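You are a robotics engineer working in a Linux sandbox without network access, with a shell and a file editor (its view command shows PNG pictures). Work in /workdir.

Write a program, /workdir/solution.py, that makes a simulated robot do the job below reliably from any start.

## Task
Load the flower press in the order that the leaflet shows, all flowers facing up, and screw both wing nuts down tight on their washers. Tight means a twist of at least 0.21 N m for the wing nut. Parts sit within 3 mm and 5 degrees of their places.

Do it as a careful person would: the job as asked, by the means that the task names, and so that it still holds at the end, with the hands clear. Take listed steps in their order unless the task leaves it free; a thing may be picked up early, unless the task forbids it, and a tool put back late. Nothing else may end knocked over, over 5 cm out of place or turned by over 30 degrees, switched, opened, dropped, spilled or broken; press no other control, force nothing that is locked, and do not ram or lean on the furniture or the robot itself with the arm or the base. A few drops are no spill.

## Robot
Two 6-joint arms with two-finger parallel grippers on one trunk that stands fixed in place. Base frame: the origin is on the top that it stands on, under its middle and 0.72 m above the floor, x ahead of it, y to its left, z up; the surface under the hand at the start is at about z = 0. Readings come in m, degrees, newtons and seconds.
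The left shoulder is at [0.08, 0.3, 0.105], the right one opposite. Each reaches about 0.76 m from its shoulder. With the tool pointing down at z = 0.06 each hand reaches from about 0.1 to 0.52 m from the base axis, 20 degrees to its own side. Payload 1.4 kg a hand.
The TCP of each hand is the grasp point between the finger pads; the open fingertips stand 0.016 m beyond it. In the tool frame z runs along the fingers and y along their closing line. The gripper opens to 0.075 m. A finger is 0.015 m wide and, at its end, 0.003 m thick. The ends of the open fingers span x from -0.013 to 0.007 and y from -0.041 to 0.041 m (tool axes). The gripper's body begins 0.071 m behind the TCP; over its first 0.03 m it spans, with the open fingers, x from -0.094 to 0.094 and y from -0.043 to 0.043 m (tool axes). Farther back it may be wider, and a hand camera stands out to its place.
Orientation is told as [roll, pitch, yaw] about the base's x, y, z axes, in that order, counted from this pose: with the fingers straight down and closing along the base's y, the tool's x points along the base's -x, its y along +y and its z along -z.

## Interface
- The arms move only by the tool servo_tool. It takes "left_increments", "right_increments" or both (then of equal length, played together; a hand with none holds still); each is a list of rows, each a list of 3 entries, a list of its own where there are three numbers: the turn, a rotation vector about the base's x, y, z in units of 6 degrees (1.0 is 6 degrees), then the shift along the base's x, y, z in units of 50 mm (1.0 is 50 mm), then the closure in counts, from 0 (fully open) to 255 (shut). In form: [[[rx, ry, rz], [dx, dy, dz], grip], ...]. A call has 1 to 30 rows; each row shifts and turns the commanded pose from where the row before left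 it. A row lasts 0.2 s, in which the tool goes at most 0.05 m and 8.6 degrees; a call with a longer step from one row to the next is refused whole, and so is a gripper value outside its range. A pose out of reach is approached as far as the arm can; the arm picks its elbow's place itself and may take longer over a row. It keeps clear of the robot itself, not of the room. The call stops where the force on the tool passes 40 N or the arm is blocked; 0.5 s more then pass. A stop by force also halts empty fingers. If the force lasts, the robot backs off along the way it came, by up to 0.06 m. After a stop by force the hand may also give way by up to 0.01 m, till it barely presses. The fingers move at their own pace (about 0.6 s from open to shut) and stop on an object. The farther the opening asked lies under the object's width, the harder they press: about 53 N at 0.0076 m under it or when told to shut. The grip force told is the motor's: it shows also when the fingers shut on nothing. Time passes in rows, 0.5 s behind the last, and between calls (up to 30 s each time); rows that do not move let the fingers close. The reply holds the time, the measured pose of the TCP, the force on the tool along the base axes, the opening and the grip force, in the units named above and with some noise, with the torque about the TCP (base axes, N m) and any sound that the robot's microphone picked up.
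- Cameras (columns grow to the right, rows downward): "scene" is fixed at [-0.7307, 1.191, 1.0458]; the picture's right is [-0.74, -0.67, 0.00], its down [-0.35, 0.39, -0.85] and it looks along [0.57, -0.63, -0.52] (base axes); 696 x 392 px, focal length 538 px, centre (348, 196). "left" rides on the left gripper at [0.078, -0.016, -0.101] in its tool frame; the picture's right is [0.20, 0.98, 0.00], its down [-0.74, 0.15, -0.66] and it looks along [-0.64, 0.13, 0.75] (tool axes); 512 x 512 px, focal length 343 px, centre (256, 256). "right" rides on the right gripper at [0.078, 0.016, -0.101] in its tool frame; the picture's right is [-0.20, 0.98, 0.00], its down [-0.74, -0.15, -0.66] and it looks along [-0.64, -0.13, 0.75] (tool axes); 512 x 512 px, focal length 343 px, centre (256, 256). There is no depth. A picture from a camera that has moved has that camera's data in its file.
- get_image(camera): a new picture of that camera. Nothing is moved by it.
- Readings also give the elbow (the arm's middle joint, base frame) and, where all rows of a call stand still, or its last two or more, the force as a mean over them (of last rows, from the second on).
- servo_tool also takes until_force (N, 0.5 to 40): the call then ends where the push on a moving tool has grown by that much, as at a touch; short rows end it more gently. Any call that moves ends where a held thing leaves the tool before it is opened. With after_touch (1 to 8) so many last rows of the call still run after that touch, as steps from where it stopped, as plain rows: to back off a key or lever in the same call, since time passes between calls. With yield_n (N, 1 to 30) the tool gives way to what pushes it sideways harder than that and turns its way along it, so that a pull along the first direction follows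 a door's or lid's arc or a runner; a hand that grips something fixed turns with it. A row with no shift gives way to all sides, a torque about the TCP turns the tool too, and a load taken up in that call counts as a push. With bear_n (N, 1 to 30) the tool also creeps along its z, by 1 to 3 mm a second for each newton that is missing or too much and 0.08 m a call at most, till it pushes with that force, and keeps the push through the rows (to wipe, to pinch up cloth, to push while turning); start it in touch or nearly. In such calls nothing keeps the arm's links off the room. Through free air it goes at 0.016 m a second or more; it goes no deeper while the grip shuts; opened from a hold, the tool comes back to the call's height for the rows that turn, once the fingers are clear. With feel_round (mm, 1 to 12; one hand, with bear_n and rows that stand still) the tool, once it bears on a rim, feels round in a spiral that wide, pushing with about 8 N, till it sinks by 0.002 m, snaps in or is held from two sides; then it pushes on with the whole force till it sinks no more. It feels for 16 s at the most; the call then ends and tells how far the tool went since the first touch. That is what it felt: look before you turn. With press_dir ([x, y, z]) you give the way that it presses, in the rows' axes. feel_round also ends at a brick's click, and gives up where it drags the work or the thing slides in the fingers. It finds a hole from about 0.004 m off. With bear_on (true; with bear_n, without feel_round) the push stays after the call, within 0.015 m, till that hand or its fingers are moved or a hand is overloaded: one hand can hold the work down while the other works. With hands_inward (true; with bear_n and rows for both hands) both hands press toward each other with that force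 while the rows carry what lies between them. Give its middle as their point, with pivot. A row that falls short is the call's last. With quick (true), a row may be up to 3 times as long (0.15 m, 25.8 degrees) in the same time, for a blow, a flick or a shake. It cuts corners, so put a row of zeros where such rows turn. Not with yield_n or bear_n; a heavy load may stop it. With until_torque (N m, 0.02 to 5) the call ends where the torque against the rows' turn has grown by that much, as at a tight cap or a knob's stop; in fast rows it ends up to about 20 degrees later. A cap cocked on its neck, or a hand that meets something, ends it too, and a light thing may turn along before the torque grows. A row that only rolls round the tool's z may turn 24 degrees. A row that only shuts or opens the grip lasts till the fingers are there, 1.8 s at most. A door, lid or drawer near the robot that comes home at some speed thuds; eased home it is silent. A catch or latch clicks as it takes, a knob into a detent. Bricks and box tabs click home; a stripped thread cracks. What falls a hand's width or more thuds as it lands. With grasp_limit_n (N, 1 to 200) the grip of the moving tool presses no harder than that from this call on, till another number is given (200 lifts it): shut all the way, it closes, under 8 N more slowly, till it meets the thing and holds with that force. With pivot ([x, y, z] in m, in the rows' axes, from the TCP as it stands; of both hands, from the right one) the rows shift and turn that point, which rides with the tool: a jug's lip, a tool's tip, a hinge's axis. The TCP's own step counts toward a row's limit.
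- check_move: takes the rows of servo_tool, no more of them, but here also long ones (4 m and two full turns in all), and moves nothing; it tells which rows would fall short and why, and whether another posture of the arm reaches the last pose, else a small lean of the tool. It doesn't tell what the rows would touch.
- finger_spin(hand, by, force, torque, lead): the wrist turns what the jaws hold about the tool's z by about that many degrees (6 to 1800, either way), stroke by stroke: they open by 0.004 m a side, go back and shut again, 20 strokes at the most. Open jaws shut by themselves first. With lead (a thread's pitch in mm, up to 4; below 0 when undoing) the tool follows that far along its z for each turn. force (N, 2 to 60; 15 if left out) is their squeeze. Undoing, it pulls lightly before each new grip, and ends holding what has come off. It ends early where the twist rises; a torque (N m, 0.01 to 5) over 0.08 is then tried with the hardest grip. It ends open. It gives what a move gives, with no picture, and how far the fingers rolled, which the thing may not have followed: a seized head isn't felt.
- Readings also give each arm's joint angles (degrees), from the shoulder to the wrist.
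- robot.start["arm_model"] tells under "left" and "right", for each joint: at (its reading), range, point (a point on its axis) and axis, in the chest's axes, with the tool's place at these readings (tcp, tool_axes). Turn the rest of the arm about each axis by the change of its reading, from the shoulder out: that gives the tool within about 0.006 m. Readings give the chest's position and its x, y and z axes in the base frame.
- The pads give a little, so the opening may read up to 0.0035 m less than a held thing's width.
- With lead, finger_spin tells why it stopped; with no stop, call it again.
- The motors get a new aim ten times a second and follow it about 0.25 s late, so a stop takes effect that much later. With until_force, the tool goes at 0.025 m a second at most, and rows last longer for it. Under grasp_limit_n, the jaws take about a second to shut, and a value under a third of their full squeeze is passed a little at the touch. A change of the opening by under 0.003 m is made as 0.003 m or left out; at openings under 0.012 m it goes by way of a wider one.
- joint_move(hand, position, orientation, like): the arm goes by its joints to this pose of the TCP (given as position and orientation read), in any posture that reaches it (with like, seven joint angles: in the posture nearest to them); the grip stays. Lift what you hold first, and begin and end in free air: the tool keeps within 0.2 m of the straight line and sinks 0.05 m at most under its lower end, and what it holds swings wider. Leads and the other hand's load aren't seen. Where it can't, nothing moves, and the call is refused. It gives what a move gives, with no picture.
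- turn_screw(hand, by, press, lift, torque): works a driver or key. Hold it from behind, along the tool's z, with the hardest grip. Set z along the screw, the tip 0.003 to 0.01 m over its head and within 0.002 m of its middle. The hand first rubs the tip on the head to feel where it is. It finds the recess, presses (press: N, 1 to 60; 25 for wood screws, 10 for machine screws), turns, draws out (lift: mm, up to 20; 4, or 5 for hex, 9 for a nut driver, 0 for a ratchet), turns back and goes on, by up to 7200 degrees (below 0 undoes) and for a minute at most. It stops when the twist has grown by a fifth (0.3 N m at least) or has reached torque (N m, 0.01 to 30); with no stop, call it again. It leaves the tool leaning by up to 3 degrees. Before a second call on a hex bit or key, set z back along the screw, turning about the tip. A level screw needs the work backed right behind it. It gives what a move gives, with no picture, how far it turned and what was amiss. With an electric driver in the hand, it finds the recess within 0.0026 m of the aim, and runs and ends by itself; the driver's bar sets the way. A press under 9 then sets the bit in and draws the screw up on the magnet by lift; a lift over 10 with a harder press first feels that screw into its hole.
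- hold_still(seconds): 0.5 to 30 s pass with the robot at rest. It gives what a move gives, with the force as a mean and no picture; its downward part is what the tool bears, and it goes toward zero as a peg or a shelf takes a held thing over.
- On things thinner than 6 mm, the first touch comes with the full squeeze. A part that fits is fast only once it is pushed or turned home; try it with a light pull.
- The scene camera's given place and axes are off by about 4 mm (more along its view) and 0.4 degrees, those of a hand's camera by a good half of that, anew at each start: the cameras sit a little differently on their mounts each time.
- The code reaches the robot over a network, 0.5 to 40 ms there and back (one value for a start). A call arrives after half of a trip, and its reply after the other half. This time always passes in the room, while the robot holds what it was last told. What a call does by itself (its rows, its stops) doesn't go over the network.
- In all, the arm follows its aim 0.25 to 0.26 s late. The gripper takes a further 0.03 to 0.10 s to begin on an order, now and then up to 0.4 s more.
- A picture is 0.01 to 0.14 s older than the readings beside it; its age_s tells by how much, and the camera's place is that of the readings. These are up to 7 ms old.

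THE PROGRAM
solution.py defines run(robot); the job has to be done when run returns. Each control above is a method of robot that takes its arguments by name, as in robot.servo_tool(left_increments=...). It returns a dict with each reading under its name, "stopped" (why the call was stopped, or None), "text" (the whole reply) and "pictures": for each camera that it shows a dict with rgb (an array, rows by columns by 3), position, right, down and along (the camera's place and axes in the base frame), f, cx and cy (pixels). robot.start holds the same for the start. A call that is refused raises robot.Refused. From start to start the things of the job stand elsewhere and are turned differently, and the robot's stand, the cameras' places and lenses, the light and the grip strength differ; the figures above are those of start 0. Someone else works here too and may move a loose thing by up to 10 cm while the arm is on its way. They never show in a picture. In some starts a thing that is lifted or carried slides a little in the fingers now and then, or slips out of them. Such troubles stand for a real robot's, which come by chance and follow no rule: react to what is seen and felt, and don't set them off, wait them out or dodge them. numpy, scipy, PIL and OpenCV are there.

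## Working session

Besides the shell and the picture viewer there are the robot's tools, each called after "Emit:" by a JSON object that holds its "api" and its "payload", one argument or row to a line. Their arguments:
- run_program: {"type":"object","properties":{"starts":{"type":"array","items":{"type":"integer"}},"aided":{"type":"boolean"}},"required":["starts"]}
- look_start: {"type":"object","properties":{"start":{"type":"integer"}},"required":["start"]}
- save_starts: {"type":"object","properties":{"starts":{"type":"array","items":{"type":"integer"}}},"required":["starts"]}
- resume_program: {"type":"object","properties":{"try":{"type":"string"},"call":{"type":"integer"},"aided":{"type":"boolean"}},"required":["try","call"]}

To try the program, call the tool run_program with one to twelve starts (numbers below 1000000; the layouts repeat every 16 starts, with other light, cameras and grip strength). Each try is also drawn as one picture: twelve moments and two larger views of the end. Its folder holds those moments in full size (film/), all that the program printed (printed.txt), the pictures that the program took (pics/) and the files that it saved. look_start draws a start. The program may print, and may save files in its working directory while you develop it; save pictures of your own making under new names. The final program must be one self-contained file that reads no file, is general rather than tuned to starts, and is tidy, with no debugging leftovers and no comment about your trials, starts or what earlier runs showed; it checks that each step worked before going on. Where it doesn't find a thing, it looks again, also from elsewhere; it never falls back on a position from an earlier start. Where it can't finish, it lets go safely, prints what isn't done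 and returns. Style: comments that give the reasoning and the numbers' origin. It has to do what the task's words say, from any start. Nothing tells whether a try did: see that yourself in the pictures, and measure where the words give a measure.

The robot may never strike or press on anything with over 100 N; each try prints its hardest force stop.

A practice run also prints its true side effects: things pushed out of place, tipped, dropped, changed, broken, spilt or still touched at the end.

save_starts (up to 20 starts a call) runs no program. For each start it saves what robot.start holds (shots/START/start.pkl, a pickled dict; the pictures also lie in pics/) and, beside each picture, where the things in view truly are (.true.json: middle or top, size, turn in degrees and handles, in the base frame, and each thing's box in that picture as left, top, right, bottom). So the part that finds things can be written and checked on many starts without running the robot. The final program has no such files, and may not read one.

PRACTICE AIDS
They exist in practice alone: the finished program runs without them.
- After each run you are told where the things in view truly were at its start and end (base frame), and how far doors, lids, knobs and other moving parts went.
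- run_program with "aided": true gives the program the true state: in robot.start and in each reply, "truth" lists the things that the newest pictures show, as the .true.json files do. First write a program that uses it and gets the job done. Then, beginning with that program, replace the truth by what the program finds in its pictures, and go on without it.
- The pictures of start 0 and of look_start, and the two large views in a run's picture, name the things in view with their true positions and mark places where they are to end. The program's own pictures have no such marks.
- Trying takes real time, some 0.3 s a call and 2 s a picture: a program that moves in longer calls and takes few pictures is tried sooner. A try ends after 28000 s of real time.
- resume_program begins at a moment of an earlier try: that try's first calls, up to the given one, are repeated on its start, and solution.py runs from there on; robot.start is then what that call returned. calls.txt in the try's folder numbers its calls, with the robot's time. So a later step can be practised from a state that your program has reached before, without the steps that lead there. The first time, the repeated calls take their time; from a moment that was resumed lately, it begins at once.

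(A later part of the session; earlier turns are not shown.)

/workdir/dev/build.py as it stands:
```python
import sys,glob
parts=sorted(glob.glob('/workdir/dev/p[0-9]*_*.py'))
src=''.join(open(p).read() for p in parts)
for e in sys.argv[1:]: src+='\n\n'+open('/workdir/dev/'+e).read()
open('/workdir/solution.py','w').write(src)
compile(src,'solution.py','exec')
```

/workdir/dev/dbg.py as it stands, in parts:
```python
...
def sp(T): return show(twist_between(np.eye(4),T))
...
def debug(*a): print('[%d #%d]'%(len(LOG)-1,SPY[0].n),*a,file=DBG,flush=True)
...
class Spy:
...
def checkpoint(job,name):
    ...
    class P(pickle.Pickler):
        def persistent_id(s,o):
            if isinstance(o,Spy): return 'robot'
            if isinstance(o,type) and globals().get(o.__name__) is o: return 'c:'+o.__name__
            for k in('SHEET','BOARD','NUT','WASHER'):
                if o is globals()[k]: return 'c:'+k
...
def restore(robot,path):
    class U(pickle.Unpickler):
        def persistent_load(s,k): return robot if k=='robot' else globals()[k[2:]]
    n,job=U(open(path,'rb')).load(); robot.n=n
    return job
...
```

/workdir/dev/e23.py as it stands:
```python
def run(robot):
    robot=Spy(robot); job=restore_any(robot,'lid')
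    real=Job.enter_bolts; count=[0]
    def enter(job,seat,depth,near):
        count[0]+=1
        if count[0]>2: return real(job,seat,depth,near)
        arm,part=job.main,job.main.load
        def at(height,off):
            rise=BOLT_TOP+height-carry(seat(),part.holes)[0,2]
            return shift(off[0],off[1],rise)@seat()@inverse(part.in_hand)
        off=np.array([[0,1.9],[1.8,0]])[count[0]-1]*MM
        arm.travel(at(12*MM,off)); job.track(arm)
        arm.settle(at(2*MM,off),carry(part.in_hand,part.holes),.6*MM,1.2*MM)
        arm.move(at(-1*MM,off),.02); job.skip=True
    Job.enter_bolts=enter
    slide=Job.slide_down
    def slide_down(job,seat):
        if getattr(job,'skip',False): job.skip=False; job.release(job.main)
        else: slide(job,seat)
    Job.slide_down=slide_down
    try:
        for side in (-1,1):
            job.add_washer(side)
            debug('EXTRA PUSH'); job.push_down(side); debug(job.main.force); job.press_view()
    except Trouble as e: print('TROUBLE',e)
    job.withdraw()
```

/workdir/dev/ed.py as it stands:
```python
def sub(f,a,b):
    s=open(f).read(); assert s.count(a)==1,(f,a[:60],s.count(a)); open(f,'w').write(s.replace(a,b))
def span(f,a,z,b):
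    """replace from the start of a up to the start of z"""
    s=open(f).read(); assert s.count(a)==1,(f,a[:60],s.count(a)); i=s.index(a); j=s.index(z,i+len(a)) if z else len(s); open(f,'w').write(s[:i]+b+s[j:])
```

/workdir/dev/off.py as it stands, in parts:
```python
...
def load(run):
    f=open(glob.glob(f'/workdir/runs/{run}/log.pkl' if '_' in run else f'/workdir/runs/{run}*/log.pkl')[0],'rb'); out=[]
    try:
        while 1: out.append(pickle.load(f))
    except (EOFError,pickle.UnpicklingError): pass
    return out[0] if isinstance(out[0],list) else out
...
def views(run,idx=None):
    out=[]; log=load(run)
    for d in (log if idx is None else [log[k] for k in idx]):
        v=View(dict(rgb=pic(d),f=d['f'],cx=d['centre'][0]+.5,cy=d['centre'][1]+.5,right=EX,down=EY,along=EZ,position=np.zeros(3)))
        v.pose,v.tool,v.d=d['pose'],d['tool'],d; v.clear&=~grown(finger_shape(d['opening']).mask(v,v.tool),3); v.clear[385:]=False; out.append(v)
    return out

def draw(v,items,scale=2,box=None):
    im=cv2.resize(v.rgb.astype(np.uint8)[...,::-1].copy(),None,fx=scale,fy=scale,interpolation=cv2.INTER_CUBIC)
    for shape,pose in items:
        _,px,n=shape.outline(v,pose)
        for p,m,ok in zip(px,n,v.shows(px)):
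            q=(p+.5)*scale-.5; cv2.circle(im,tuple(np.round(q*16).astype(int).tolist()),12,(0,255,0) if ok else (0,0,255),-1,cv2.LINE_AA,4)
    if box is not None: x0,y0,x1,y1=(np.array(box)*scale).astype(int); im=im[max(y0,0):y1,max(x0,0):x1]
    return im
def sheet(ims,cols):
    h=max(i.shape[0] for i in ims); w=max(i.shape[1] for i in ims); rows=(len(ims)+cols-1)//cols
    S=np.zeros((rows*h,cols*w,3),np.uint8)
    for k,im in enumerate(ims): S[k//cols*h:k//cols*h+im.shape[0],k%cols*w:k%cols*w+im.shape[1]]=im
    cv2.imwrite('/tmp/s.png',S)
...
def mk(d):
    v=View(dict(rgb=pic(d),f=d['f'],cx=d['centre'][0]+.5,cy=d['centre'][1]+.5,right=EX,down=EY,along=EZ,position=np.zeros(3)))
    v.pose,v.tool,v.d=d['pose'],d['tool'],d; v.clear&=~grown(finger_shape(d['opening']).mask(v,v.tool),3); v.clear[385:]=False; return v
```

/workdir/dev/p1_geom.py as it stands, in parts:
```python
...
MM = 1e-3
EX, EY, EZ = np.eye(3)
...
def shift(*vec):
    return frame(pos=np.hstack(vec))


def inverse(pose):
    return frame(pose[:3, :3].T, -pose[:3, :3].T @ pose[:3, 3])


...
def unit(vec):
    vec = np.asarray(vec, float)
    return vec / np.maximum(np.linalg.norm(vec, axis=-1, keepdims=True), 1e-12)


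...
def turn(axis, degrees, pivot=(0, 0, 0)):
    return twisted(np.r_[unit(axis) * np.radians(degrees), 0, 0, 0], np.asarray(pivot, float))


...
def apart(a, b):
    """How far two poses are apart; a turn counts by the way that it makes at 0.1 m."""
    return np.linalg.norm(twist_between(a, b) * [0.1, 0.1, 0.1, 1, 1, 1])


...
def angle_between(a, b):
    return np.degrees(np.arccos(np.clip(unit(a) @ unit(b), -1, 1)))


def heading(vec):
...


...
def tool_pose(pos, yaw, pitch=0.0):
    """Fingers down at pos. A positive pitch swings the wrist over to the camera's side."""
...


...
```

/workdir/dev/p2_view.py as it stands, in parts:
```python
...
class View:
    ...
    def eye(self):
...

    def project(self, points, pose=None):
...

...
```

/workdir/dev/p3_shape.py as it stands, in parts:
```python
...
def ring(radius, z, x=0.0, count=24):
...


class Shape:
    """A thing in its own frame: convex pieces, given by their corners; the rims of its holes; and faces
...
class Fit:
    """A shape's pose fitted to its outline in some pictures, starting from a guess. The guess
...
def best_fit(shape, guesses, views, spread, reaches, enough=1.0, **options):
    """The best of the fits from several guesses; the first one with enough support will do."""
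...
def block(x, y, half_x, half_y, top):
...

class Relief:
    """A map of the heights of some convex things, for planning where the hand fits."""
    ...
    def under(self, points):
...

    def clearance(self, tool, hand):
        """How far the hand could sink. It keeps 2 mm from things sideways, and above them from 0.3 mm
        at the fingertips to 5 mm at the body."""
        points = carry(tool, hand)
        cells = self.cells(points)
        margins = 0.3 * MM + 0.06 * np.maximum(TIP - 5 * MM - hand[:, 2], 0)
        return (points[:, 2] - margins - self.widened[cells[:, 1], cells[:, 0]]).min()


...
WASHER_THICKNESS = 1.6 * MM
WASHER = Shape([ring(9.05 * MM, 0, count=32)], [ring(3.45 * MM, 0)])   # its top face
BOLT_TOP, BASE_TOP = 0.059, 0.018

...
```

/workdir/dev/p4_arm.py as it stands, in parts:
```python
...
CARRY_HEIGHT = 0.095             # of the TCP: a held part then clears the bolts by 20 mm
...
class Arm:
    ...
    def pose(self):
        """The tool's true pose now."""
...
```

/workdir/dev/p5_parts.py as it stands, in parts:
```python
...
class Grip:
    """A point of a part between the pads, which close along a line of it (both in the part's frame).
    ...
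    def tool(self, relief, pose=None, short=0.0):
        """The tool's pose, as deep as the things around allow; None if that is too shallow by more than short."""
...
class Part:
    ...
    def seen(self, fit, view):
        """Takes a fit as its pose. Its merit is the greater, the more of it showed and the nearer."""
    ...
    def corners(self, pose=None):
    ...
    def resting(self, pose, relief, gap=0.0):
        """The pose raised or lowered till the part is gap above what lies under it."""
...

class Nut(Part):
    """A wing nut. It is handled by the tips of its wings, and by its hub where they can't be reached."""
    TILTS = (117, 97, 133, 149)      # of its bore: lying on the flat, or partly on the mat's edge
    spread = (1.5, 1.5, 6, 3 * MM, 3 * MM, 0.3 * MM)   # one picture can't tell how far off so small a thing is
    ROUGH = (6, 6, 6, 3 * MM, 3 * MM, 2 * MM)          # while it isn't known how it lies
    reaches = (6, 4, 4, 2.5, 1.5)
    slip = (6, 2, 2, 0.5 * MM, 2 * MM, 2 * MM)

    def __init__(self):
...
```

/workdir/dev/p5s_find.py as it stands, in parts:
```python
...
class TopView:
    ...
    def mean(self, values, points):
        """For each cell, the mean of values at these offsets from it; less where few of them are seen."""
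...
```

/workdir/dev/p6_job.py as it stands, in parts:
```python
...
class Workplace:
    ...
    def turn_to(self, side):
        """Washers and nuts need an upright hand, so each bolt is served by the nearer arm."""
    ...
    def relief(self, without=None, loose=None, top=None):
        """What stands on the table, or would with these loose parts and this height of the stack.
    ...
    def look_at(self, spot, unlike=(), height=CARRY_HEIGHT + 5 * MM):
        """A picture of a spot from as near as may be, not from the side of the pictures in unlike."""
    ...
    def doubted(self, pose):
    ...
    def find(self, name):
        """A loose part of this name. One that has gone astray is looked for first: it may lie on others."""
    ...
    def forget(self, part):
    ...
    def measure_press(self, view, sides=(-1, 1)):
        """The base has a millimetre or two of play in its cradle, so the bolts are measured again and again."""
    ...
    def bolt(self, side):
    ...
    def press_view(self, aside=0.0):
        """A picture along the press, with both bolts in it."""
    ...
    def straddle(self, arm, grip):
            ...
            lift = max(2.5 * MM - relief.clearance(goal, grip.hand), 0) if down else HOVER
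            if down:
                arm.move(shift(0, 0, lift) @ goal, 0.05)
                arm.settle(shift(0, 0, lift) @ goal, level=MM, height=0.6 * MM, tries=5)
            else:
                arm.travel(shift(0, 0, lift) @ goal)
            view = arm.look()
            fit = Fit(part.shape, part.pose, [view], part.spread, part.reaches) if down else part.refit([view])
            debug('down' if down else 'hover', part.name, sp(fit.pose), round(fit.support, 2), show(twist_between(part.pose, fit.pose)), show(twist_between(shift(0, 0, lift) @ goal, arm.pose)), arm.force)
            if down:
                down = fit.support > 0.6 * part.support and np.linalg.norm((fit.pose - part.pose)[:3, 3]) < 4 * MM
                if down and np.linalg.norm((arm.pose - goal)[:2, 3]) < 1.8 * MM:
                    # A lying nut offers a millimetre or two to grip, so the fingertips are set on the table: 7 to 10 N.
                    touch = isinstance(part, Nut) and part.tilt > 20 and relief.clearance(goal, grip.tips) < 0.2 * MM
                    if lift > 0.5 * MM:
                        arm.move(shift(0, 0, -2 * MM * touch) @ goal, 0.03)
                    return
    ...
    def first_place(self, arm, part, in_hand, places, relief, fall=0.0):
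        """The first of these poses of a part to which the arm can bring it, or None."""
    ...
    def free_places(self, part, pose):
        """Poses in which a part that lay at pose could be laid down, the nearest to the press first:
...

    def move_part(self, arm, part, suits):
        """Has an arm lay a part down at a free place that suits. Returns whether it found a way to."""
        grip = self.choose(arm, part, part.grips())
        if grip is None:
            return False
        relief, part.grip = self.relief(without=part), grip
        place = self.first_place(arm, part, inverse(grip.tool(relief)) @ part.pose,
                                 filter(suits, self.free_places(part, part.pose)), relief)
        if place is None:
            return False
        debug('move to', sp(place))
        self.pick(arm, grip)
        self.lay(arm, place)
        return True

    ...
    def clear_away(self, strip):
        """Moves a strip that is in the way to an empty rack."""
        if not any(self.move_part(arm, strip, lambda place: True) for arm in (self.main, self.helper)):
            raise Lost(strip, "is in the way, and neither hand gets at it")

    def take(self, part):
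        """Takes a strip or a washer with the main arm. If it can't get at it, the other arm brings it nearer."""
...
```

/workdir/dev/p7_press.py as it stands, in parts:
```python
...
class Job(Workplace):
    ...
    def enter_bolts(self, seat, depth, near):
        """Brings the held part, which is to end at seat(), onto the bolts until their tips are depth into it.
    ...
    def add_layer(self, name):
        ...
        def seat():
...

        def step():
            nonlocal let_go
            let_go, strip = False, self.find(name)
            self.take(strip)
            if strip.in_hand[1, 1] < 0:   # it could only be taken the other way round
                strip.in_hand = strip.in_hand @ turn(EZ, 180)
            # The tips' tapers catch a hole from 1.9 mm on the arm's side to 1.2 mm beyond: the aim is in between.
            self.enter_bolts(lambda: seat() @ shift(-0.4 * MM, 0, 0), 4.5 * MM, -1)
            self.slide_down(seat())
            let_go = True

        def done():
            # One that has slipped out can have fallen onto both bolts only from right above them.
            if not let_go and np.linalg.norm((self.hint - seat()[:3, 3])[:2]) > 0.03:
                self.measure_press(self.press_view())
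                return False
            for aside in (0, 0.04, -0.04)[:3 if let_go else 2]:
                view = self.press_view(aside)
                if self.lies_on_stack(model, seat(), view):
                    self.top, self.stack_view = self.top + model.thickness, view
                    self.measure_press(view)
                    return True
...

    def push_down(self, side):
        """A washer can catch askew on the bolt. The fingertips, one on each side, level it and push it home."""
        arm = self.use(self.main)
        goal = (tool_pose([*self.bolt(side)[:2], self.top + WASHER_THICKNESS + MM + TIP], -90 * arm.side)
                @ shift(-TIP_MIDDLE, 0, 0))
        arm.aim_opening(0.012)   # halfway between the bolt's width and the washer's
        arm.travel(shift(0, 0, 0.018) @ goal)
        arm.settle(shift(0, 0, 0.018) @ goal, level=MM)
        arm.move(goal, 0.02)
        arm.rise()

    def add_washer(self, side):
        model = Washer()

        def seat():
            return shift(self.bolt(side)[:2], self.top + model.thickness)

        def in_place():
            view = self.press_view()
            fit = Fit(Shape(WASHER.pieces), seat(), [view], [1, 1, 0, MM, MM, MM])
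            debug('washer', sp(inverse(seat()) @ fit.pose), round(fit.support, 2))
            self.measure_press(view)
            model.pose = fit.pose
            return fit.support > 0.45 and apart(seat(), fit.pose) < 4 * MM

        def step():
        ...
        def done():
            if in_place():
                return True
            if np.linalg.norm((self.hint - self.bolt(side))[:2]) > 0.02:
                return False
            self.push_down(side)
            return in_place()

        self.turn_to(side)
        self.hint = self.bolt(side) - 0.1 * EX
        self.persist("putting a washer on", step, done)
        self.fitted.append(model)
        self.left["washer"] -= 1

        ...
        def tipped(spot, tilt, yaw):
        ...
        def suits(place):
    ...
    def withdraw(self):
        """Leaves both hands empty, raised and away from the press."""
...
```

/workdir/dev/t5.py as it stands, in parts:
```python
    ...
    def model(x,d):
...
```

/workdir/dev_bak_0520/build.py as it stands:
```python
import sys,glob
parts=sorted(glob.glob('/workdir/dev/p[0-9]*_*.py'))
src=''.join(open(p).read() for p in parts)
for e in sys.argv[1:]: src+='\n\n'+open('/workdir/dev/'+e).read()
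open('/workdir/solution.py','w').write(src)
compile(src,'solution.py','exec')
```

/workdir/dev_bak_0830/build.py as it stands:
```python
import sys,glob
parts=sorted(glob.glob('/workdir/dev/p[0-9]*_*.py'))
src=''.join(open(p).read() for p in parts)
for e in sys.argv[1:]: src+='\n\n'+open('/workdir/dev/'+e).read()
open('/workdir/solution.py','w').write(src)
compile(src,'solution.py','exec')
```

View /workdir/runs/055_start215/film.png

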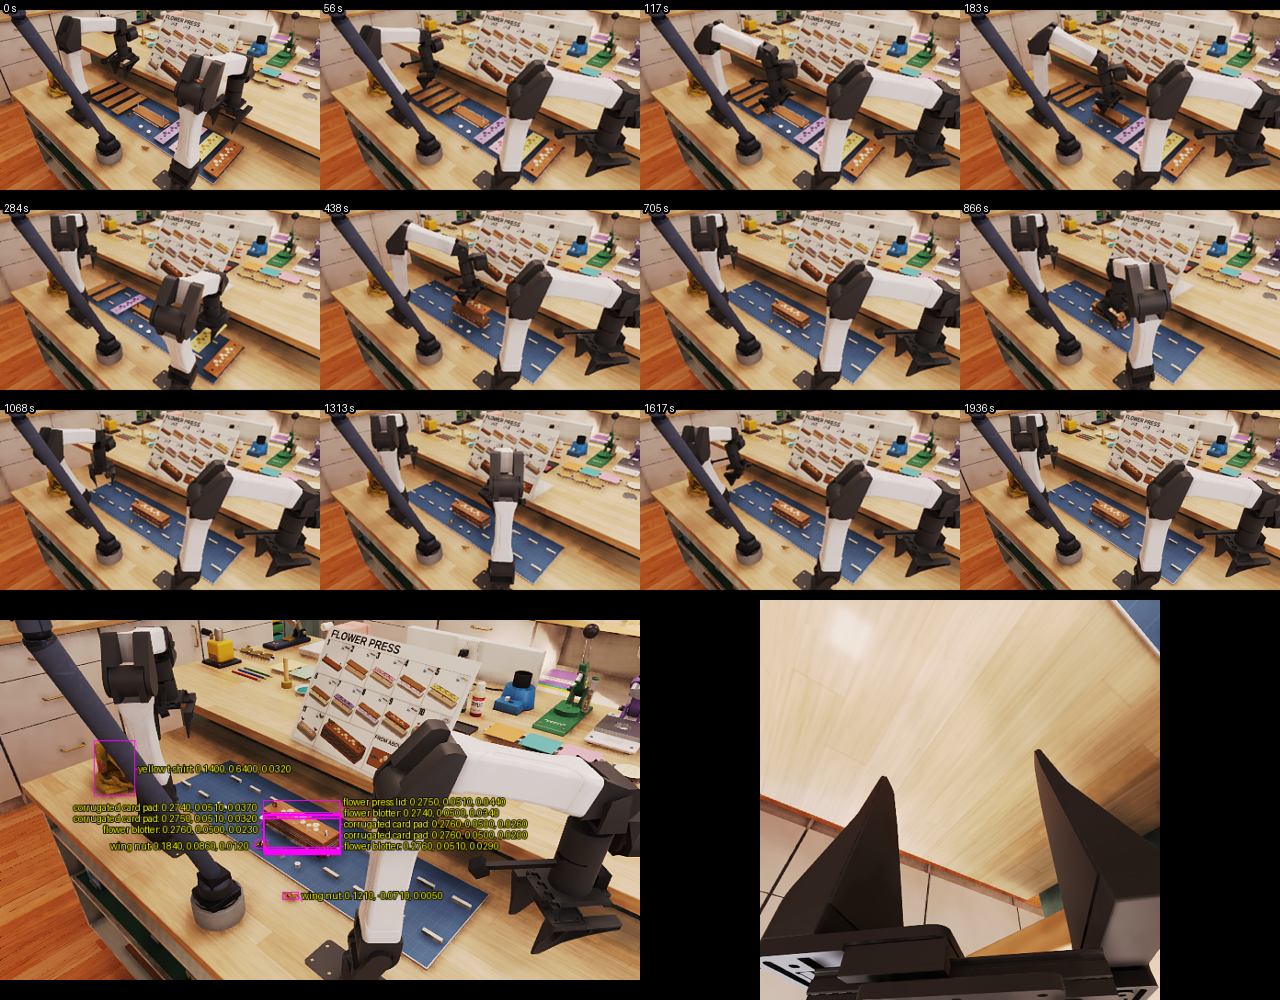

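```bash
cd /workdir/dev; cat > t52.py <<'E'
exec(open('off.py').read())
vs=views('055_start215',[5,6,51,52,53,54])
ims=[]
for v in vs:
    p=v.project(np.array([0,.083,.055]))
    x,y=np.clip(p,[100,100],[412,285]).astype(int)
    ims.append(draw(v,[],2,(x-100,y-100,x+100,y+100)))
sheet(ims,3)
E
python3 t52.py; grep -n -A1 -E '^#(41[0-9]|42[01]) ' ../runs/055_start215/replies.txt | sed -e 's/left_//g' | cut -c1-260 | grep -v '^--' | head -40
```

```text
37:#410 servo_tool {'increments': ([-0.25, -0.13, 1.02, -2.82, -1.26, -10.58], 4, 255)}
38-   stopped=None time_s: 467.1 | position: [0.2815, 0.147, 0.0771] | orientation: [-3.1, 4.3, -92.2] | force: [1.0, 0.7, 2.9] | wrist_torque: [0.08, 0.02, -0.06] | gripper_width: 0.0168 | finger_force: 51.8 | joint angles: [42.6, 10.8, 0.0, 104.7, 69.7, 91.3
39:#411 servo_tool {'increments': ([0.17, -0.16, -0.32, 0.6, 1.17, -3.03], 2, 255)}
40-   stopped=None time_s: 468.0 | position: [0.2813, 0.1481, 0.0753] | orientation: [-3.1, 4.1, -92.0] | force: [4.3, -3.8, 9.5] | wrist_torque: [-0.1, 0.0, -0.03] | gripper_width: 0.0168 | finger_force: 51.7 | joint angles: [42.4, 10.6, 0.0, 105.3, 69.1, 91.
41:#412 servo_tool {'increments': ([0.0, 0.0, 0.0, 0.0, 0.0, 0.0], 1, 153)}
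42-   stopped=None time_s: 469.0 | position: [0.2806, 0.1478, 0.0738] | orientation: [-3.2, 4.3, -92.2] | force: [-0.4, 0.2, 3.2] | mean force: [1.23, -0.69, 3.77] | wrist_torque: [0.05, 0.04, 0.0] | gripper_width: 0.0298 | finger_force: 0.0 | joint angles: [4
43:#413 servo_tool {'increments': ([0.81, -0.52, -0.35, 0.09, 3.06, 27.42], 3, 153)}
44-   stopped=None time_s: 470.1 | position: [0.2821, 0.1469, 0.0982] | orientation: [-2.5, 3.9, -92.3] | force: [0.0, 1.5, -2.0] | wrist_torque: [-0.09, -0.01, 0.01] | gripper_width: 0.0298 | finger_force: 0.0 | joint angles: [42.5, 9.5, 0.0, 101.3, 73.7, 91.
45:#414 servo_tool {'increments': ([-11.87, 0.21, 1.34, 1.02, -40.5, 1.54], 4, 51)}
46-   stopped=None time_s: 471.5 | position: [0.2817, 0.1129, 0.1003] | orientation: [-2.7, -5.9, -91.5] | force: [-0.8, 2.0, -2.5] | wrist_torque: [0.12, 0.01, -0.05] | gripper_width: 0.0598 | finger_force: 0.0 | joint angles: [43.1, 8.6, 0.0, 100.2, 69.3, 83
47:#415 get_image {'camera': 'left'}
48-   stopped=None 
49:#416 servo_tool {'increments': ([11.91, 0.38, -1.57, 1.07, 38.97, -4.4], 3, 214)}
50-   stopped=None time_s: 472.7 | position: [0.2832, 0.1438, 0.0971] | orientation: [-3.1, 3.4, -91.8] | force: [-3.2, 0.9, 0.7] | wrist_torque: [-0.08, -0.03, 0.08] | gripper_width: 0.012 | finger_force: 0.0 | joint angles: [42.4, 10.4, 0.0, 100.4, 73.8, 90.
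51:#417 servo_tool {'increments': ([-0.33, -0.56, -0.02, 1.23, -2.55, -9.95], 2, 214)}
52-   stopped=None time_s: 473.7 | position: [0.283, 0.1452, 0.088] | orientation: [-3.0, 4.2, -92.0] | force: [0.0, 0.2, 3.0] | wrist_torque: [-0.02, 0.11, 0.02] | gripper_width: 0.012 | finger_force: 0.1 | joint angles: [42.6, 10.7, 0.0, 102.2, 72.1, 91.3, -
53:#418 servo_tool {'increments': ([-0.18, 0.01, -0.06, -1.09, -1.74, -17.67], 7, 214)}
54-   stopped=None time_s: 475.6 | position: [0.2821, 0.1445, 0.07] | orientation: [-3.0, 4.2, -92.2] | force: [1.4, -1.0, 2.0] | wrist_torque: [0.03, 0.04, 0.03] | gripper_width: 0.012 | finger_force: 0.0 | joint angles: [42.8, 11.5, 0.0, 105.5, 68.0, 91.2, -
55:#419 servo_tool {'increments': ([-0.01, 0.24, 0.46, -1.08, 2.49, 30.4], 3, 214)}
56-   stopped=None time_s: 476.8 | position: [0.2839, 0.1442, 0.097] | orientation: [-2.6, 3.8, -92.0] | force: [0.1, -0.8, -2.4] | wrist_torque: [-0.03, -0.06, -0.01] | gripper_width: 0.012 | finger_force: 0.1 | joint angles: [42.6, 10.3, 0.0, 100.5, 73.6, 91
57:#420 servo_tool {'increments': ([-11.23, -0.06, 1.24, -0.34, -36.82, 1.7], 4, 51)}
58-   stopped=None time_s: 478.1 | position: [0.2817, 0.1126, 0.1006] | orientation: [-2.8, -6.0, -91.5] | force: [3.5, -2.2, 0.2] | wrist_torque: [0.09, 0.02, -0.09] | gripper_width: 0.06 | finger_force: 0.1 | joint angles: [43.0, 8.7, 0.0, 100.0, 69.4, 83.6,
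59:#421 get_image {'camera': 'left'}
60-   stopped=None 
```

View /tmp/s.png

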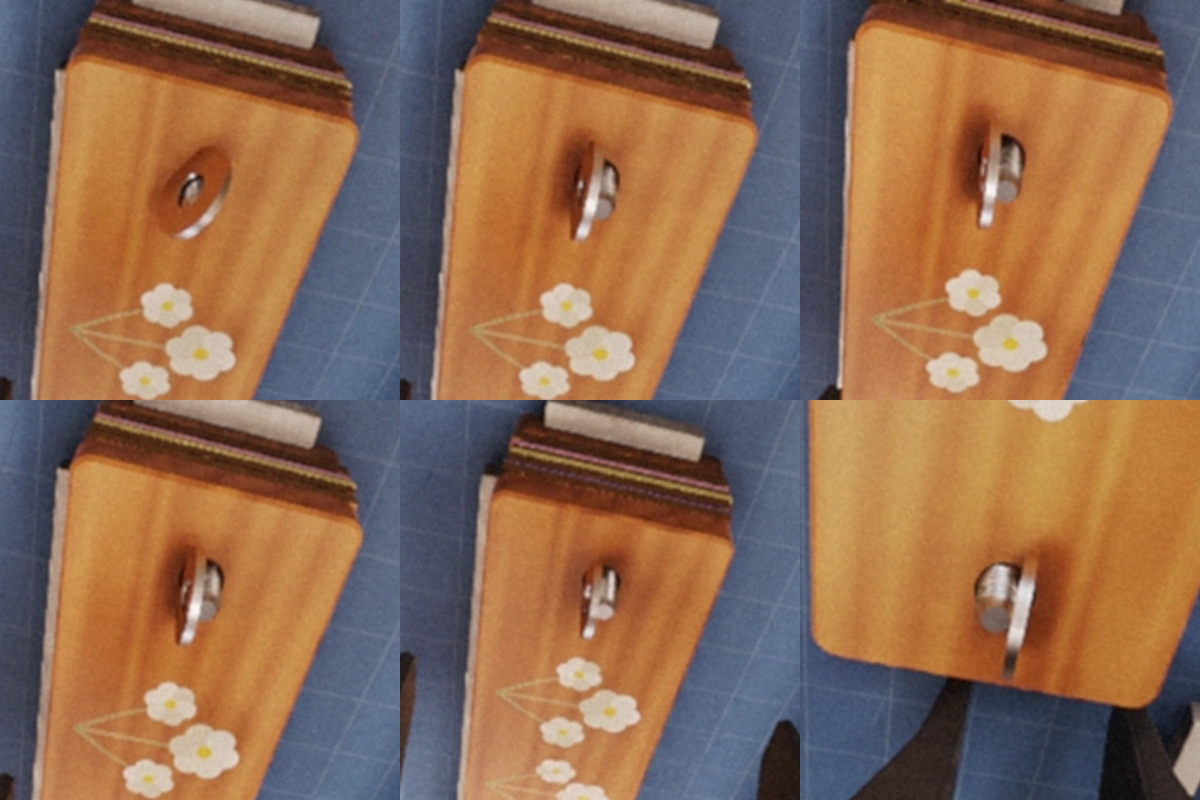

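```bash
cd /workdir/dev; cat > t52.py <<'E'
exec(open('off.py').read())
import time
T=WASHER_THICKNESS
faces=[ring(9.05*MM,0,count=32),ring(9.05*MM,-T,count=32)[::-1]]
BODY=Shape([np.vstack(faces)],[ring(3.45*MM,0),ring(3.45*MM,-T)[::-1]],[(0,f) for f in faces])
def hang(vs,bolt,top=.0495):
    gs=[shift(bolt)@turn(EZ,az)@shift(off*MM,0,top+9.05*MM*np.sin(np.radians(t))+T*np.cos(np.radians(t)))@turn(EY,t) for t,off in((30,2),(30,8),(45,2),(45,5),(60,3),(75,3.5),(88,4.6)) for az in range(0,360,20)]
    return best_fit(BODY,gs,vs,(8,8,8,2*MM,2*MM,.7*MM),(5,3,2,1.5))
ims=[]
V=views('055_start215',[5,6,51,52,53,54,7,8])
for idx in([0],[1],[2],[4],[5],[3,5]):
    vs=[V[i] for i in idx]; t=time.time(); f=hang(vs,[0,.083,0]); print(idx,round(f.support,2),round(angle_between(f.pose[:3,2],EZ)),round(heading(f.pose[:3,2])),f.pose[:3,3]*1e3,round(time.time()-t,1))
    v=vs[-1]; x,y=np.clip(v.project(np.array([0,.083,.055])),[50,50],[462,335]).astype(int)
    ims.append(draw(v,[(BODY,f.pose)],4,(x-50,y-50,x+50,y+50)))
sheet(ims,3)
for idx in([0],[1],[2],[4]):
    f=hang([V[i] for i in idx],[0,-.083,0]); print('bare far',round(f.support,2))
log=load('053_start215'); ks=[k for k,d in enumerate(log) if d['tag']=='press_view']; print(ks)
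for k in ks[-5:]:
    f=hang([mk(log[k])],[0,.083,0]); print(k,round(f.support,2),round(angle_between(f.pose[:3,2],EZ)))
E
python3 t52.py
```

```text
[0] 0.47 77 147 [-3.07 86.12 58.53] 0.8
[1] 0.47 87 177 [-4.27 84.13 58.55] 0.8
[2] 0.51 87 -178 [-3.7  83.27 58.63] 0.7
[4] 0.45 92 -179 [-4.37 84.41 58.49] 0.7
[5] 0.49 85 -179 [-3.64 83.29 58.58] 0.9
[3, 5] 0.3 80 -177 [-2.88 83.34 58.79] 1.6
bare far 0.42
bare far 0.41
bare far 0.43
bare far 0.38
[15, 38, 44, 50, 64, 70, 76, 82, 93, 100]
70 0.27 85
76 0.31 86
82 0.29 90
93 0.29 85
100 0.5 62
```

View /tmp/s.png

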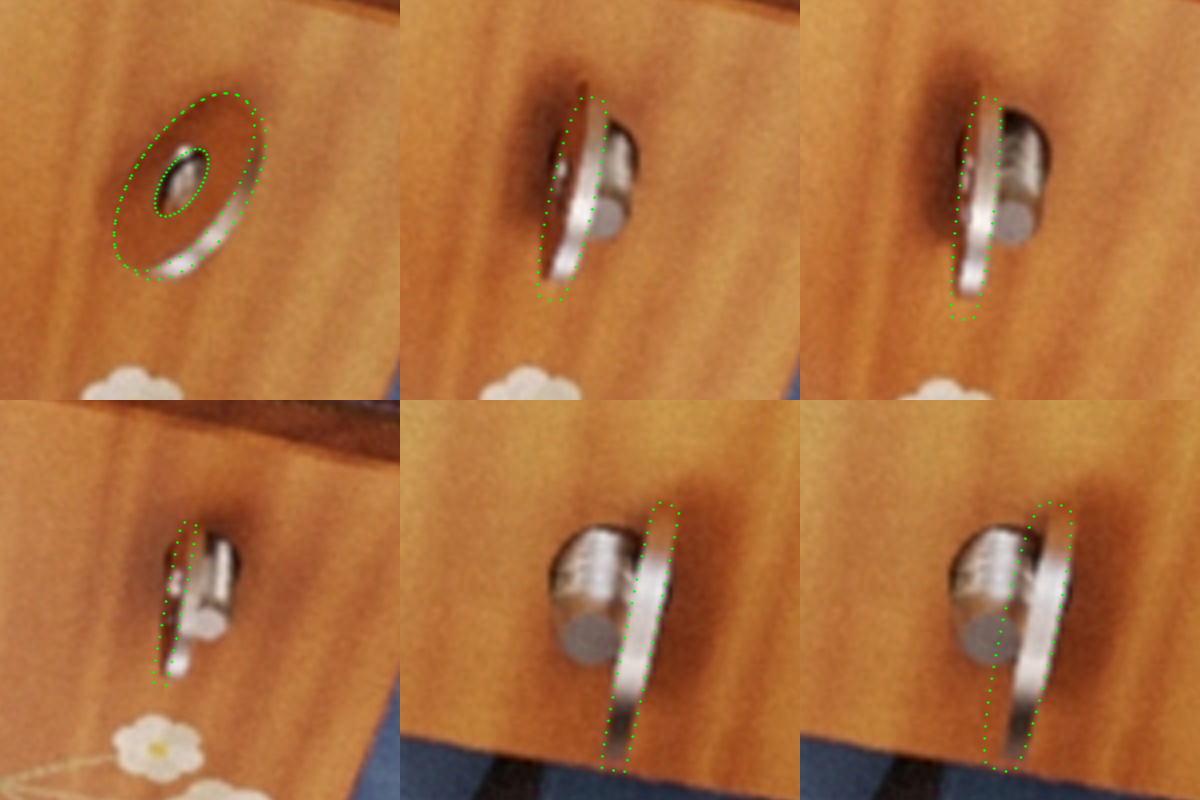

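```bash
cd /workdir/dev; cat > e.py <<'E'
from ed import *
f='p3_shape.py'
sub(f,'''WASHER = Shape([ring(9.05 * MM, 0, count=32)], [ring(3.45 * MM, 0)])   # its top face
''','''WASHER_FACES = [ring(9.05 * MM, 0, count=32), ring(9.05 * MM, -WASHER_THICKNESS, count=32)[::-1]]
WASHER = Shape(WASHER_FACES[:1], [ring(3.45 * MM, 0)])   # its top face is all that shows while it lies flat
WHOLE_WASHER = Shape([np.vstack(WASHER_FACES)], [ring(3.45 * MM, 0), ring(3.45 * MM, -WASHER_THICKNESS)[::-1]],
                     [(0, face) for face in WASHER_FACES])
''')
sub(f,'''    def clearance(self, tool, hand):''','''    def hides(self, spot, eye):
        ray = np.linspace(spot, eye, 150)
        return (ray[:, 2] < self.under(ray) - 3 * MM).any()

    def clearance(self, tool, hand):''')
f='p5_parts.py'
sub(f,'''class Nut(Part):''','''class LeaningWasher(Washer):
    """A washer that has caught on a bolt's tip or fallen against it, with its low edge on the lid."""
    spread = (8, 8, 8, 2 * MM, 2 * MM, MM)
    # The ways in which it can: its tilt, and the millimetres from the bolt's axis to its middle.
    STANCES = ((30, 2), (30, 8), (45, 2), (45, 5), (60, 3), (75, 3.5), (88, 4.6))

    def __init__(self):
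        super().__init__()
        self.shape = WHOLE_WASHER

    @property
    def level(self):
        """The direction of its level diameter."""
        return unit(np.cross(self.pose[:3, 2], EZ))

    def grips(self):
        return [Grip(self, np.zeros(3), way * self.pose[:3, :3].T @ self.level, pitch, (3.2 * MM, 0.0))
                for pitch in (0, 20, -20) for way in (1, -1)]


class Nut(Part):''')
f='p6_job.py'
sub(f,'''            debug('down' if down else 'hover',''','''            if relief.hides(part.corners().mean(0), view.eye):   # behind the stack: the earlier sighting has to do
                debug('hidden')
                fit.pose, fit.support = part.pose, part.support
            debug('down' if down else 'hover',''')
sub(f,'''    def move_part(self, arm, part, suits):
        """Has an arm lay a part down at a free place that suits. Returns whether it found a way to."""''',
'''    def move_part(self, arm, part, suits=None, tipped=np.eye(4)):
        """Has an arm lay a part down at a free place that suits, as it lay or tipped.
        Returns whether it found a way to."""''')
sub(f,'self.free_places(part, part.pose)), relief)','self.free_places(part, tipped @ part.pose)), relief)')
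sub(f,'''        place = self.first_place(arm, part, inverse(grip.tool(relief)) @ part.pose,
                                 filter(suits, self.free_places(part, tipped @ part.pose)), relief)
''','''        places = (place for place in self.free_places(part, tipped @ part.pose) if suits is None or suits(place))
        place = self.first_place(arm, part, inverse(grip.tool(relief)) @ part.pose, places, relief)
''')
sub(f,'self.move_part(arm, strip, lambda place: True)','self.move_part(arm, strip)')
f='p7_press.py'
span(f,'    def push_down(self, side):','    def add_washer','''    def unhook(self, side):
        """If a washer leans on a bolt, it is laid on the mat, tipped far enough to fall flat there."""
        washer, view = LeaningWasher(), self.look_at(self.bolt(side) + BOLT_TOP * EZ, height=CARRY_HEIGHT)
        if view is None:
            return
        lid = Relief([block(*self.bolt(side)[:2], 0.03, 0.03, self.top)])
        guesses = [washer.resting(shift(self.bolt(side)) @ turn(EZ, yaw) @ shift(off * MM, 0, 0) @ turn(EY, tilt), lid)
                   for tilt, off in washer.STANCES for yaw in range(0, 360, 20)]
        washer.seen(best_fit(washer.shape, guesses, [view], washer.spread, washer.reaches), view)
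        debug('leaning', round(washer.support, 2), round(angle_between(washer.pose[:3, 2], EZ)), round(heading(washer.pose[:3, 2])), washer.pose[:3, 3] * 1e3)
        # It has 0.45 of support or more, a bare bolt about 0.3.
        if washer.support > 0.37 and self.move_part(self.main, washer, tipped=turn(washer.level, 25)):
            self.forget(washer)
            self.stray = washer.name

''')
span(f,'''        def in_place():''','''        self.turn_to(side)
        self.hint = self.bolt(side) - 0.1''','''        def step():
            if np.linalg.norm((self.hint - self.bolt(side))[:2]) < 0.03 and self.doubted(seat()) < 3:
                self.mistaken.append(seat())
                self.unhook(side)
            washer = self.find("washer")
            self.take(washer)
            held = tool_pose(np.zeros(3), -90 * self.main.side) @ washer.in_hand
            spun = turn(EZ, heading(held[:3, 0]))   # it is round, so it may stay as it lies in the hand
            self.enter_bolts(lambda: seat() @ spun, 3.5 * MM, side)
            self.slide_down(seat() @ spun)
            self.stray, self.hint = "washer", seat()[:3, 3]   # until it shows in its place

        def done():
            view = self.press_view()
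            fit = Fit(Shape(WASHER.pieces), seat(), [view], [1, 1, 0, MM, MM, MM])
            debug('washer', sp(inverse(seat()) @ fit.pose), round(fit.support, 2))
            self.measure_press(view)
            model.pose = fit.pose
            return fit.support > 0.45 and apart(seat(), fit.pose) < 4 * MM

''')
sub('dbg.py',"('SHEET','BOARD','NUT','WASHER')","('SHEET','BOARD','NUT','WASHER','WHOLE_WASHER')")
sub('e23.py',"""
            debug('EXTRA PUSH'); job.push_down(side); debug(job.main.force); job.press_view()""","")
E
PYTHONPATH=. python3 e.py; python3 build.py dbg.py e23.py; cat p1_geom.py | sed -n 1,115p
```

```text
"""Loads the flower press as its leaflet shows, and screws both wing nuts down tight.

1. The arms' readings are off by far more than the holes' clearance of a millimetre. So each arm
   first learns its errors from pictures of the grid on the mat, and goes on learning from every picture.
2. A hand's camera reads the order of the layers from the leaflet.
3. Each pad and blotter, the lid and the washers are found in the pictures, taken by their edges,
   measured in the hand and slid down the bolts. A look at the press then has to show them in place.
4. Each wing nut is stood up on the lid, set on its bolt and turned down till the twist is felt to be enough.

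A step that fails is tried again, and a part that has slipped out or been moved is searched for.
"""

from functools import lru_cache

import cv2
import numpy as np
from scipy.optimize import linear_sum_assignment, minimize
from scipy.spatial.transform import Rotation

# ---------------------------------------------------------------------------
# Rigid motions, as 4 x 4 matrices. Lengths are in metres, angles in degrees
# unless they are part of a twist (rotation vector in radians, then a shift).
# ---------------------------------------------------------------------------

MM = 1e-3
EX, EY, EZ = np.eye(3)
FINGERS_DOWN = np.diag([-1.0, 1.0, -1.0])   # the tool's axes at orientation [0, 0, 0]


def frame(rot=np.eye(3), pos=(0, 0, 0)):
    out = np.eye(4)
    out[:3, :3], out[:3, 3] = rot, pos
    return out


def shift(*vec):
    return frame(pos=np.hstack(vec))


def inverse(pose):
    return frame(pose[:3, :3].T, -pose[:3, :3].T @ pose[:3, 3])


def carry(pose, points):
    return np.asarray(points, float) @ pose[:3, :3].T + pose[:3, 3]


def unit(vec):
    vec = np.asarray(vec, float)
    return vec / np.maximum(np.linalg.norm(vec, axis=-1, keepdims=True), 1e-12)


def rotation(vec):
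    return cv2.Rodrigues(np.asarray(vec, float))[0]


def rotation_vector(rot):
    return Rotation.from_matrix(rot).as_rotvec()


def twisted(twist, pivot=(0, 0, 0)):
    """The motion that turns by twist[:3] about pivot and shifts by twist[3:]."""
    rot = rotation(twist[:3])
    return frame(rot, pivot - rot @ pivot + twist[3:])


def turn(axis, degrees, pivot=(0, 0, 0)):
    return twisted(np.r_[unit(axis) * np.radians(degrees), 0, 0, 0], np.asarray(pivot, float))


def twist_between(start, goal):
    """The twist about the origin of start that takes it to goal."""
    return np.r_[rotation_vector(goal[:3, :3] @ start[:3, :3].T), goal[:3, 3] - start[:3, 3]]


def apart(a, b):
    """How far two poses are apart; a turn counts by the way that it makes at 0.1 m."""
    return np.linalg.norm(twist_between(a, b) * [0.1, 0.1, 0.1, 1, 1, 1])


def between(start, goal, share):
    return twisted(twist_between(start, goal) * share, start[:3, 3]) @ start


def angle_between(a, b):
    return np.degrees(np.arccos(np.clip(unit(a) @ unit(b), -1, 1)))


def heading(vec):
    return np.degrees(np.arctan2(vec[1], vec[0]))


def wrap(angle, period=360.0):
    return (angle + period / 2) % period - period / 2


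def tool_pose(pos, yaw, pitch=0.0):
    """Fingers down at pos. A positive pitch swings the wrist over to the camera's side."""
    rot = turn(EZ, yaw)[:3, :3] @ turn(EY, -pitch)[:3, :3] @ FINGERS_DOWN
    return frame(rot, pos)


def tool_yaw(pose):
    return heading(pose[:3, 1]) - 90.0


def cross_matrix(vec):
    return np.array([[0, -vec[2], vec[1]], [vec[2], 0, -vec[0]], [-vec[1], vec[0], 0]])


def twist_moved(arm):
    """Re-expresses a twist about a point for a point that lies by arm from it."""
    out = np.eye(6)
    out[3:, :3] = -cross_matrix(arm)
    return out
```

Emit:
{"api": "resume_program", "payload": {
  "try": "053_start215",
  "call": 391
}}

```text
start 215: the program ran to its end; ended at 503 s after 47 calls; force stops 0; side effects: none; picture: runs/056_start215/film.png
truly, at the start (base frame, m): corrugated card pad middle [0.275, 0.195, 0.017], turned 0.0 degrees; flower blotter middle [0.275, -0.177, 0.016], turned 0.0 degrees; corrugated card pad middle [0.275, 0.277, 0.017], turned 0.0 degrees; flower blotter middle [0.275, -0.259, 0.016], turned 0.0 degrees; corrugated card pad middle [0.275, 0.359, 0.017], turned 0.0 degrees; flower blotter middle [0.275, -0.095, 0.016], turned 0.0 degrees; corrugated card pad middle [0.275, 0.441, 0.017], turned 0.0 degrees; flower press lid middle [0.275, -0.34, 0.02], turned 0.0 degrees; washer middle [0.19, 0.025, 0.017], turned -90.0 degrees; washer middle [0.19, -0.025, 0.017], turned -90.0 degrees; wing nut middle [0.216, 0.135, 0.011], turned -102.0 degrees; wing nut middle [0.121, -0.071, 0.005], turned 115.0 degrees; flower press base middle [0.275, 0.05, 0.033], turned -90.0 degrees; project board middle [0.275, 0.05, 0.008], turned -90.0 degrees; leaflet middle [0.509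, 0.02, 0.273], turned -94.0 degrees; yellow t-shirt middle [0.14, 0.64, 0.032], its own corners (two of the hem, then the upper outer ends) [[0.144, 0.561, 0.001], [0.141, 0.633, 0.001], [0.244, 0.679, 0.001], [0.065, 0.579, 0.001]], the middle of its top edge [0.165, 0.734, 0.002], 21% lying open
truly, at the end (base frame, m): corrugated card pad middle [0.275, 0.05, 0.02], turned -90.0 degrees; flower blotter middle [0.275, 0.05, 0.023], turned -90.0 degrees; corrugated card pad middle [0.275, 0.05, 0.026], turned -90.0 degrees; flower blotter middle [0.275, 0.051, 0.029], turned -90.0 degrees; corrugated card pad middle [0.275, 0.051, 0.032], turned -90.0 degrees; flower blotter middle [0.274, 0.05, 0.034], turned -90.0 degrees; corrugated card pad middle [0.274, 0.051, 0.037], turned -90.0 degrees; flower press lid middle [0.274, 0.051, 0.044], turned -90.0 degrees; washer middle [0.275, 0.133, 0.05], turned -92.0 degrees; washer middle [0.275, -0.033, 0.05], turned -90.0 degrees; wing nut middle [0.184, 0.086, 0.012], turned -69.0 degrees; wing nut middle [0.121, -0.071, 0.005], turned 115.0 degrees; yellow t-shirt middle [0.14, 0.64, 0.032], its own corners (two of the hem, then the upper outer ends) [[0.144, 0.561, 0.001], [0.141, 0.633, 0.001], [0.244, 0.679, 0.001], [0.065, 0.579, 0.001]], the middle of its top edge [0.165, 0.734, 0.002], 21% lying open
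```

```bash
cd /workdir/dev; sed -e 's/array//g' -e 's/  */ /g' ../runs/056_start215/debug.txt | grep -E 'washer \[|DONE' | cut -c1-110 | tail -8; cat > e24.py <<'E'
def run(robot):
    robot=Spy(robot); job=restore(robot,'/workdir/runs/055_start215/ck_r643.pkl')
    job.mistaken=[]; real=job.persist; first=[1]
    def persist(what,step,done):
        if first: first.pop(); job.hint=job.bolt(-1)
        real(what,step,done)
    job.persist=persist
    try:
        for side in (-1,1): job.add_washer(side)
    except Trouble as e: print('TROUBLE',e)
    job.withdraw()
E
python3 build.py dbg.py e24.py
```

```text
[1 #400] hover washer [ -0.08 -0. -0. -85.19 -24.73 17.59] 0.47 [ 0.11 0.03 -0. -0.13 -0.05 -0.01] [ 0.58 0.32
[2 #402] down washer [ -0.11 -0.13 -0. -85.21 -24.64 17.6 ] 0.39 [-0.03 -0.12 -0. -0.02 0.09 0. ] [ 0.2 0.01 0
[5 #416] washer [ 0.21 0.09 0. 0.27 0.21 -0.39] 0.62
[5 #416] DONE putting a washer on 473.4
[6 #421] hover washer [ -0.31 -0.02 0. -85.23 -75.09 17.59] 0.56 [-0.13 0.03 0. -0.2 -0.55 -0.01] [-0.18 -0.02
[7 #423] down washer [ -0.11 -0.07 0. -85.23 -75.08 17.6 ] 0.63 [ 0.2 -0.05 0. -0. 0. 0. ] [-0.21 -0.08 -0.03 
[10 #435] washer [-0.21 0.1 -0. 0.33 -0.21 -0.55] 0.71
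[10 #435] DONE putting a washer on 496.6
```

Emit:
{"api": "resume_program", "payload": {
  "try": "055_start215",
  "call": 643
}}

```text
start 215: the program crashed; ended at 832 s after 49 calls; force stops 0; side effects: none; picture: runs/057_start215/film.png
truly, at the start (base frame, m): corrugated card pad middle [0.275, 0.195, 0.017], turned 0.0 degrees; flower blotter middle [0.275, -0.177, 0.016], turned 0.0 degrees; corrugated card pad middle [0.275, 0.277, 0.017], turned 0.0 degrees; flower blotter middle [0.275, -0.259, 0.016], turned 0.0 degrees; corrugated card pad middle [0.275, 0.359, 0.017], turned 0.0 degrees; flower blotter middle [0.275, -0.095, 0.016], turned 0.0 degrees; corrugated card pad middle [0.275, 0.441, 0.017], turned 0.0 degrees; flower press lid middle [0.275, -0.34, 0.02], turned 0.0 degrees; washer middle [0.19, 0.025, 0.017], turned -90.0 degrees; washer middle [0.19, -0.025, 0.017], turned -90.0 degrees; wing nut middle [0.216, 0.135, 0.011], turned -102.0 degrees; wing nut middle [0.121, -0.071, 0.005], turned 115.0 degrees; flower press base middle [0.275, 0.05, 0.033], turned -90.0 degrees; project board middle [0.275, 0.05, 0.008], turned -90.0 degrees; leaflet middle [0.509, 0.02, 0.273], turned -94.0 degrees; yellow t-shirt middle [0.14, 0.64, 0.032], its own corners (two of the hem, then the upper outer ends) [[0.144, 0.561, 0.001], [0.141, 0.633, 0.001], [0.244, 0.679, 0.001], [0.065, 0.579, 0.001]], the middle of its top edge [0.165, 0.734, 0.002], 21% lying open
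truly, at the end (base frame, m): corrugated card pad middle [0.276, 0.05, 0.02], turned -90.0 degrees; flower blotter middle [0.276, 0.05, 0.023], turned -90.0 degrees; corrugated card pad middle [0.276, 0.05, 0.026], turned -90.0 degrees; flower blotter middle [0.276, 0.051, 0.029], turned -90.0 degrees; corrugated card pad middle [0.275, 0.051, 0.032], turned -90.0 degrees; flower blotter middle [0.274, 0.05, 0.034], turned -90.0 degrees; corrugated card pad middle [0.274, 0.051, 0.037], turned -90.0 degrees; flower press lid middle [0.275, 0.051, 0.044], turned -90.0 degrees; washer middle [0.275, 0.133, 0.05], turned 23.0 degrees; wing nut middle [0.184, 0.086, 0.012], turned -69.0 degrees; wing nut middle [0.121, -0.071, 0.005], turned 115.0 degrees; flower press base middle [0.275, 0.05, 0.033], turned -90.0 degrees; project board middle [0.275, 0.05, 0.008], turned -90.0 degrees; leaflet middle [0.509, 0.02, 0.273], turned -94.0 degrees
Trying again: the washer lies where neither hand gets at it.
Traceback (most recent call last):
  File "solution.py", line 2000, in persist
    step()
    ~~~~^^
  File "solution.py", line 2156, in step
    self.take(washer)
    ~~~~~~~~~^^^^^^^^
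  File "solution.py", line 1950, in take
    raise Lost(part, "lies where neither hand gets at it")
<run_path>.Lost: the washer lies where neither hand gets at it

During handling of the above exception, another exception occurred:

Traceback (most recent call last):
  File "solution.py", line 2622, in run
    for side in (-1,1): job.add_washer(side)
                        ~~~~~~~~~~~~~~^^^^^^
  File "solution.py", line 2173, in add_washer
    self.persist("putting a washer on", step, done)
    ~~~~~~~~~~~~^^^^^^^^^^^^^^^^^^^^^^^^^^^^^^^^^^^
  File "solution.py", line 2619, in persist
    real(what,step,done)
    ~~~~^^^^^^^^^^^^^^^^
  File "solution.py", line 2002, in persist
    self.recover(failure)
    ~~~~~~~~~~~~^^^^^^^^^
  File "solution.py", line 2597, in recover
    REAL_RECOVER(job,trouble); checkpoint(job,'r%d'%SPY[0].n)
                               ~~~~~~~~~~^^^^^^^^^^^^^^^^^^^^
  File "solution.py", line 2564, in checkpoint
    with open('ck_%s.pkl'%name,'wb') as f: P(f,protocol=2).dump((SPY[0].n,job))
                                           ~~~~~~~~~~~~~~~~~~~~^^^^^^^^^^^^^^^^
AttributeError: Can't get local object 'run.<locals>.persist'
```

```bash
cd /workdir/dev; sed -e 's/array//g' -e 's/  */ /g' ../runs/057_start215/debug.txt | grep -v moved | cut -c1-150
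```

```text
[0 #646] leaning 0.42 90 -177 [-3.72 84.69 59.34]
[0 #647] grip left washer True 0 0 3 [-2.82 84.74 72.14] 19 0.002
[0 #648] move to [ 65.01 39.95 -101.96 -85. 105. 15.88]
[1 #650] hover washer [ 131.52 1.75 -120.57 -4.27 83.98 59.12] 0.33 [-0.03 -5.01 -1.37 -0.56 -0.71 -0.23] [-0.25 -1.03 0.2 3.84 -3.73 -0.68] [-4.9 2.7
[2 #652] down washer [-139.17 2.86 111. -4.57 83.37 58.91] 0.36 [ 0.73 -7.88 -4.54 -0.3 -0.61 -0.21] [-0.05 0.34 0. -0.74 -0.74 0.64] [-0.7 -0.3 2.5]
[2 #653] closed 0.0155 51.5 [-4.2 2.3 -0.1]
[3 #654] gripped [-2.2 -0.08 -0.19 -0.09 0.15 1.15] 0.42 [120.22 -3.04 132.2 0.85 0.16 12.6 ]
[4 #667] note washer [ -0.06 -0.01 -0. -82. 106.58 7.6 ] 0.71 152 0 False
[4 #667] note washer [ 0.12 -0.06 0. -14.34 117. 7.6 ] 0.68 107 0 False
[4 #667] note washer [ -0.05 -0.01 -0. -82. 106.58 7.6 ] 0.71 151 1 False
[4 #667] note washer [ 0.12 -0.07 0. -14.33 116.99 7.6 ] 0.68 107 1 False
[4 #668] grip left washer True 0 0 -90 [-82. 105.68 22.3 ] 32 0.002
[5 #671] hover washer [ 0.07 -0.04 -0. -82.04 106.83 7.59] 0.4 [ 0.13 -0.03 0. -0.03 0.25 -0.01] [-0.05 0.06 0.17 -1.21 0.2 -0.23] [-1.3 -0.3 3. ]
[6 #675] down washer [ -0.04 -0.13 0. -82.18 107.17 7.59] 0.35 [-0.12 -0.1 -0. -0.15 0.34 0. ] [-0.04 -0.06 0.27 0.12 0.21 -0.83] [-2. 4.6 -1. ]
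[6 #677] closed 0.0155 51.9 [-2.6 3.6 2.3]
[7 #678] gripped [ 0. 0. -0. 1.54 -2.55 0.05] 0.19 [-127.16 -127.29 0.03 -0.78 1.34 14.86]
[8 #681] track [ 0.69 0.89 -0.27 -1.8 88.69 72.33] slip [ 0.51 0.58 0. -1.31 5.52 -0.35] 0.59 0.27
[9 #686] track [ 1.22 -1.28 0.12 -0.43 84.15 57.64] slip [ 1.19 -1.19 0.11 -0.31 0.33 0.45] 0.38 0.39
[9 #686] entered [-0.53 0.54] [-3.4]
[10 #691] washer [ 0.04 0.03 0. -0.12 0.2 -0.22] 0.63
[10 #691] press [ -0. -0. -90.14 0.21 0.2 0. ] 0.52 [([ 0.01, -0.03]), ([ 0.07, -0.03])]
[10 #691] DONE putting a washer on 831.6
[10 #692] grip left washer True 0 0 90 [-14.34 117.9 22.3 ] 7 0
[10 #692] RECOVER the washer lies where neither hand gets at it
```

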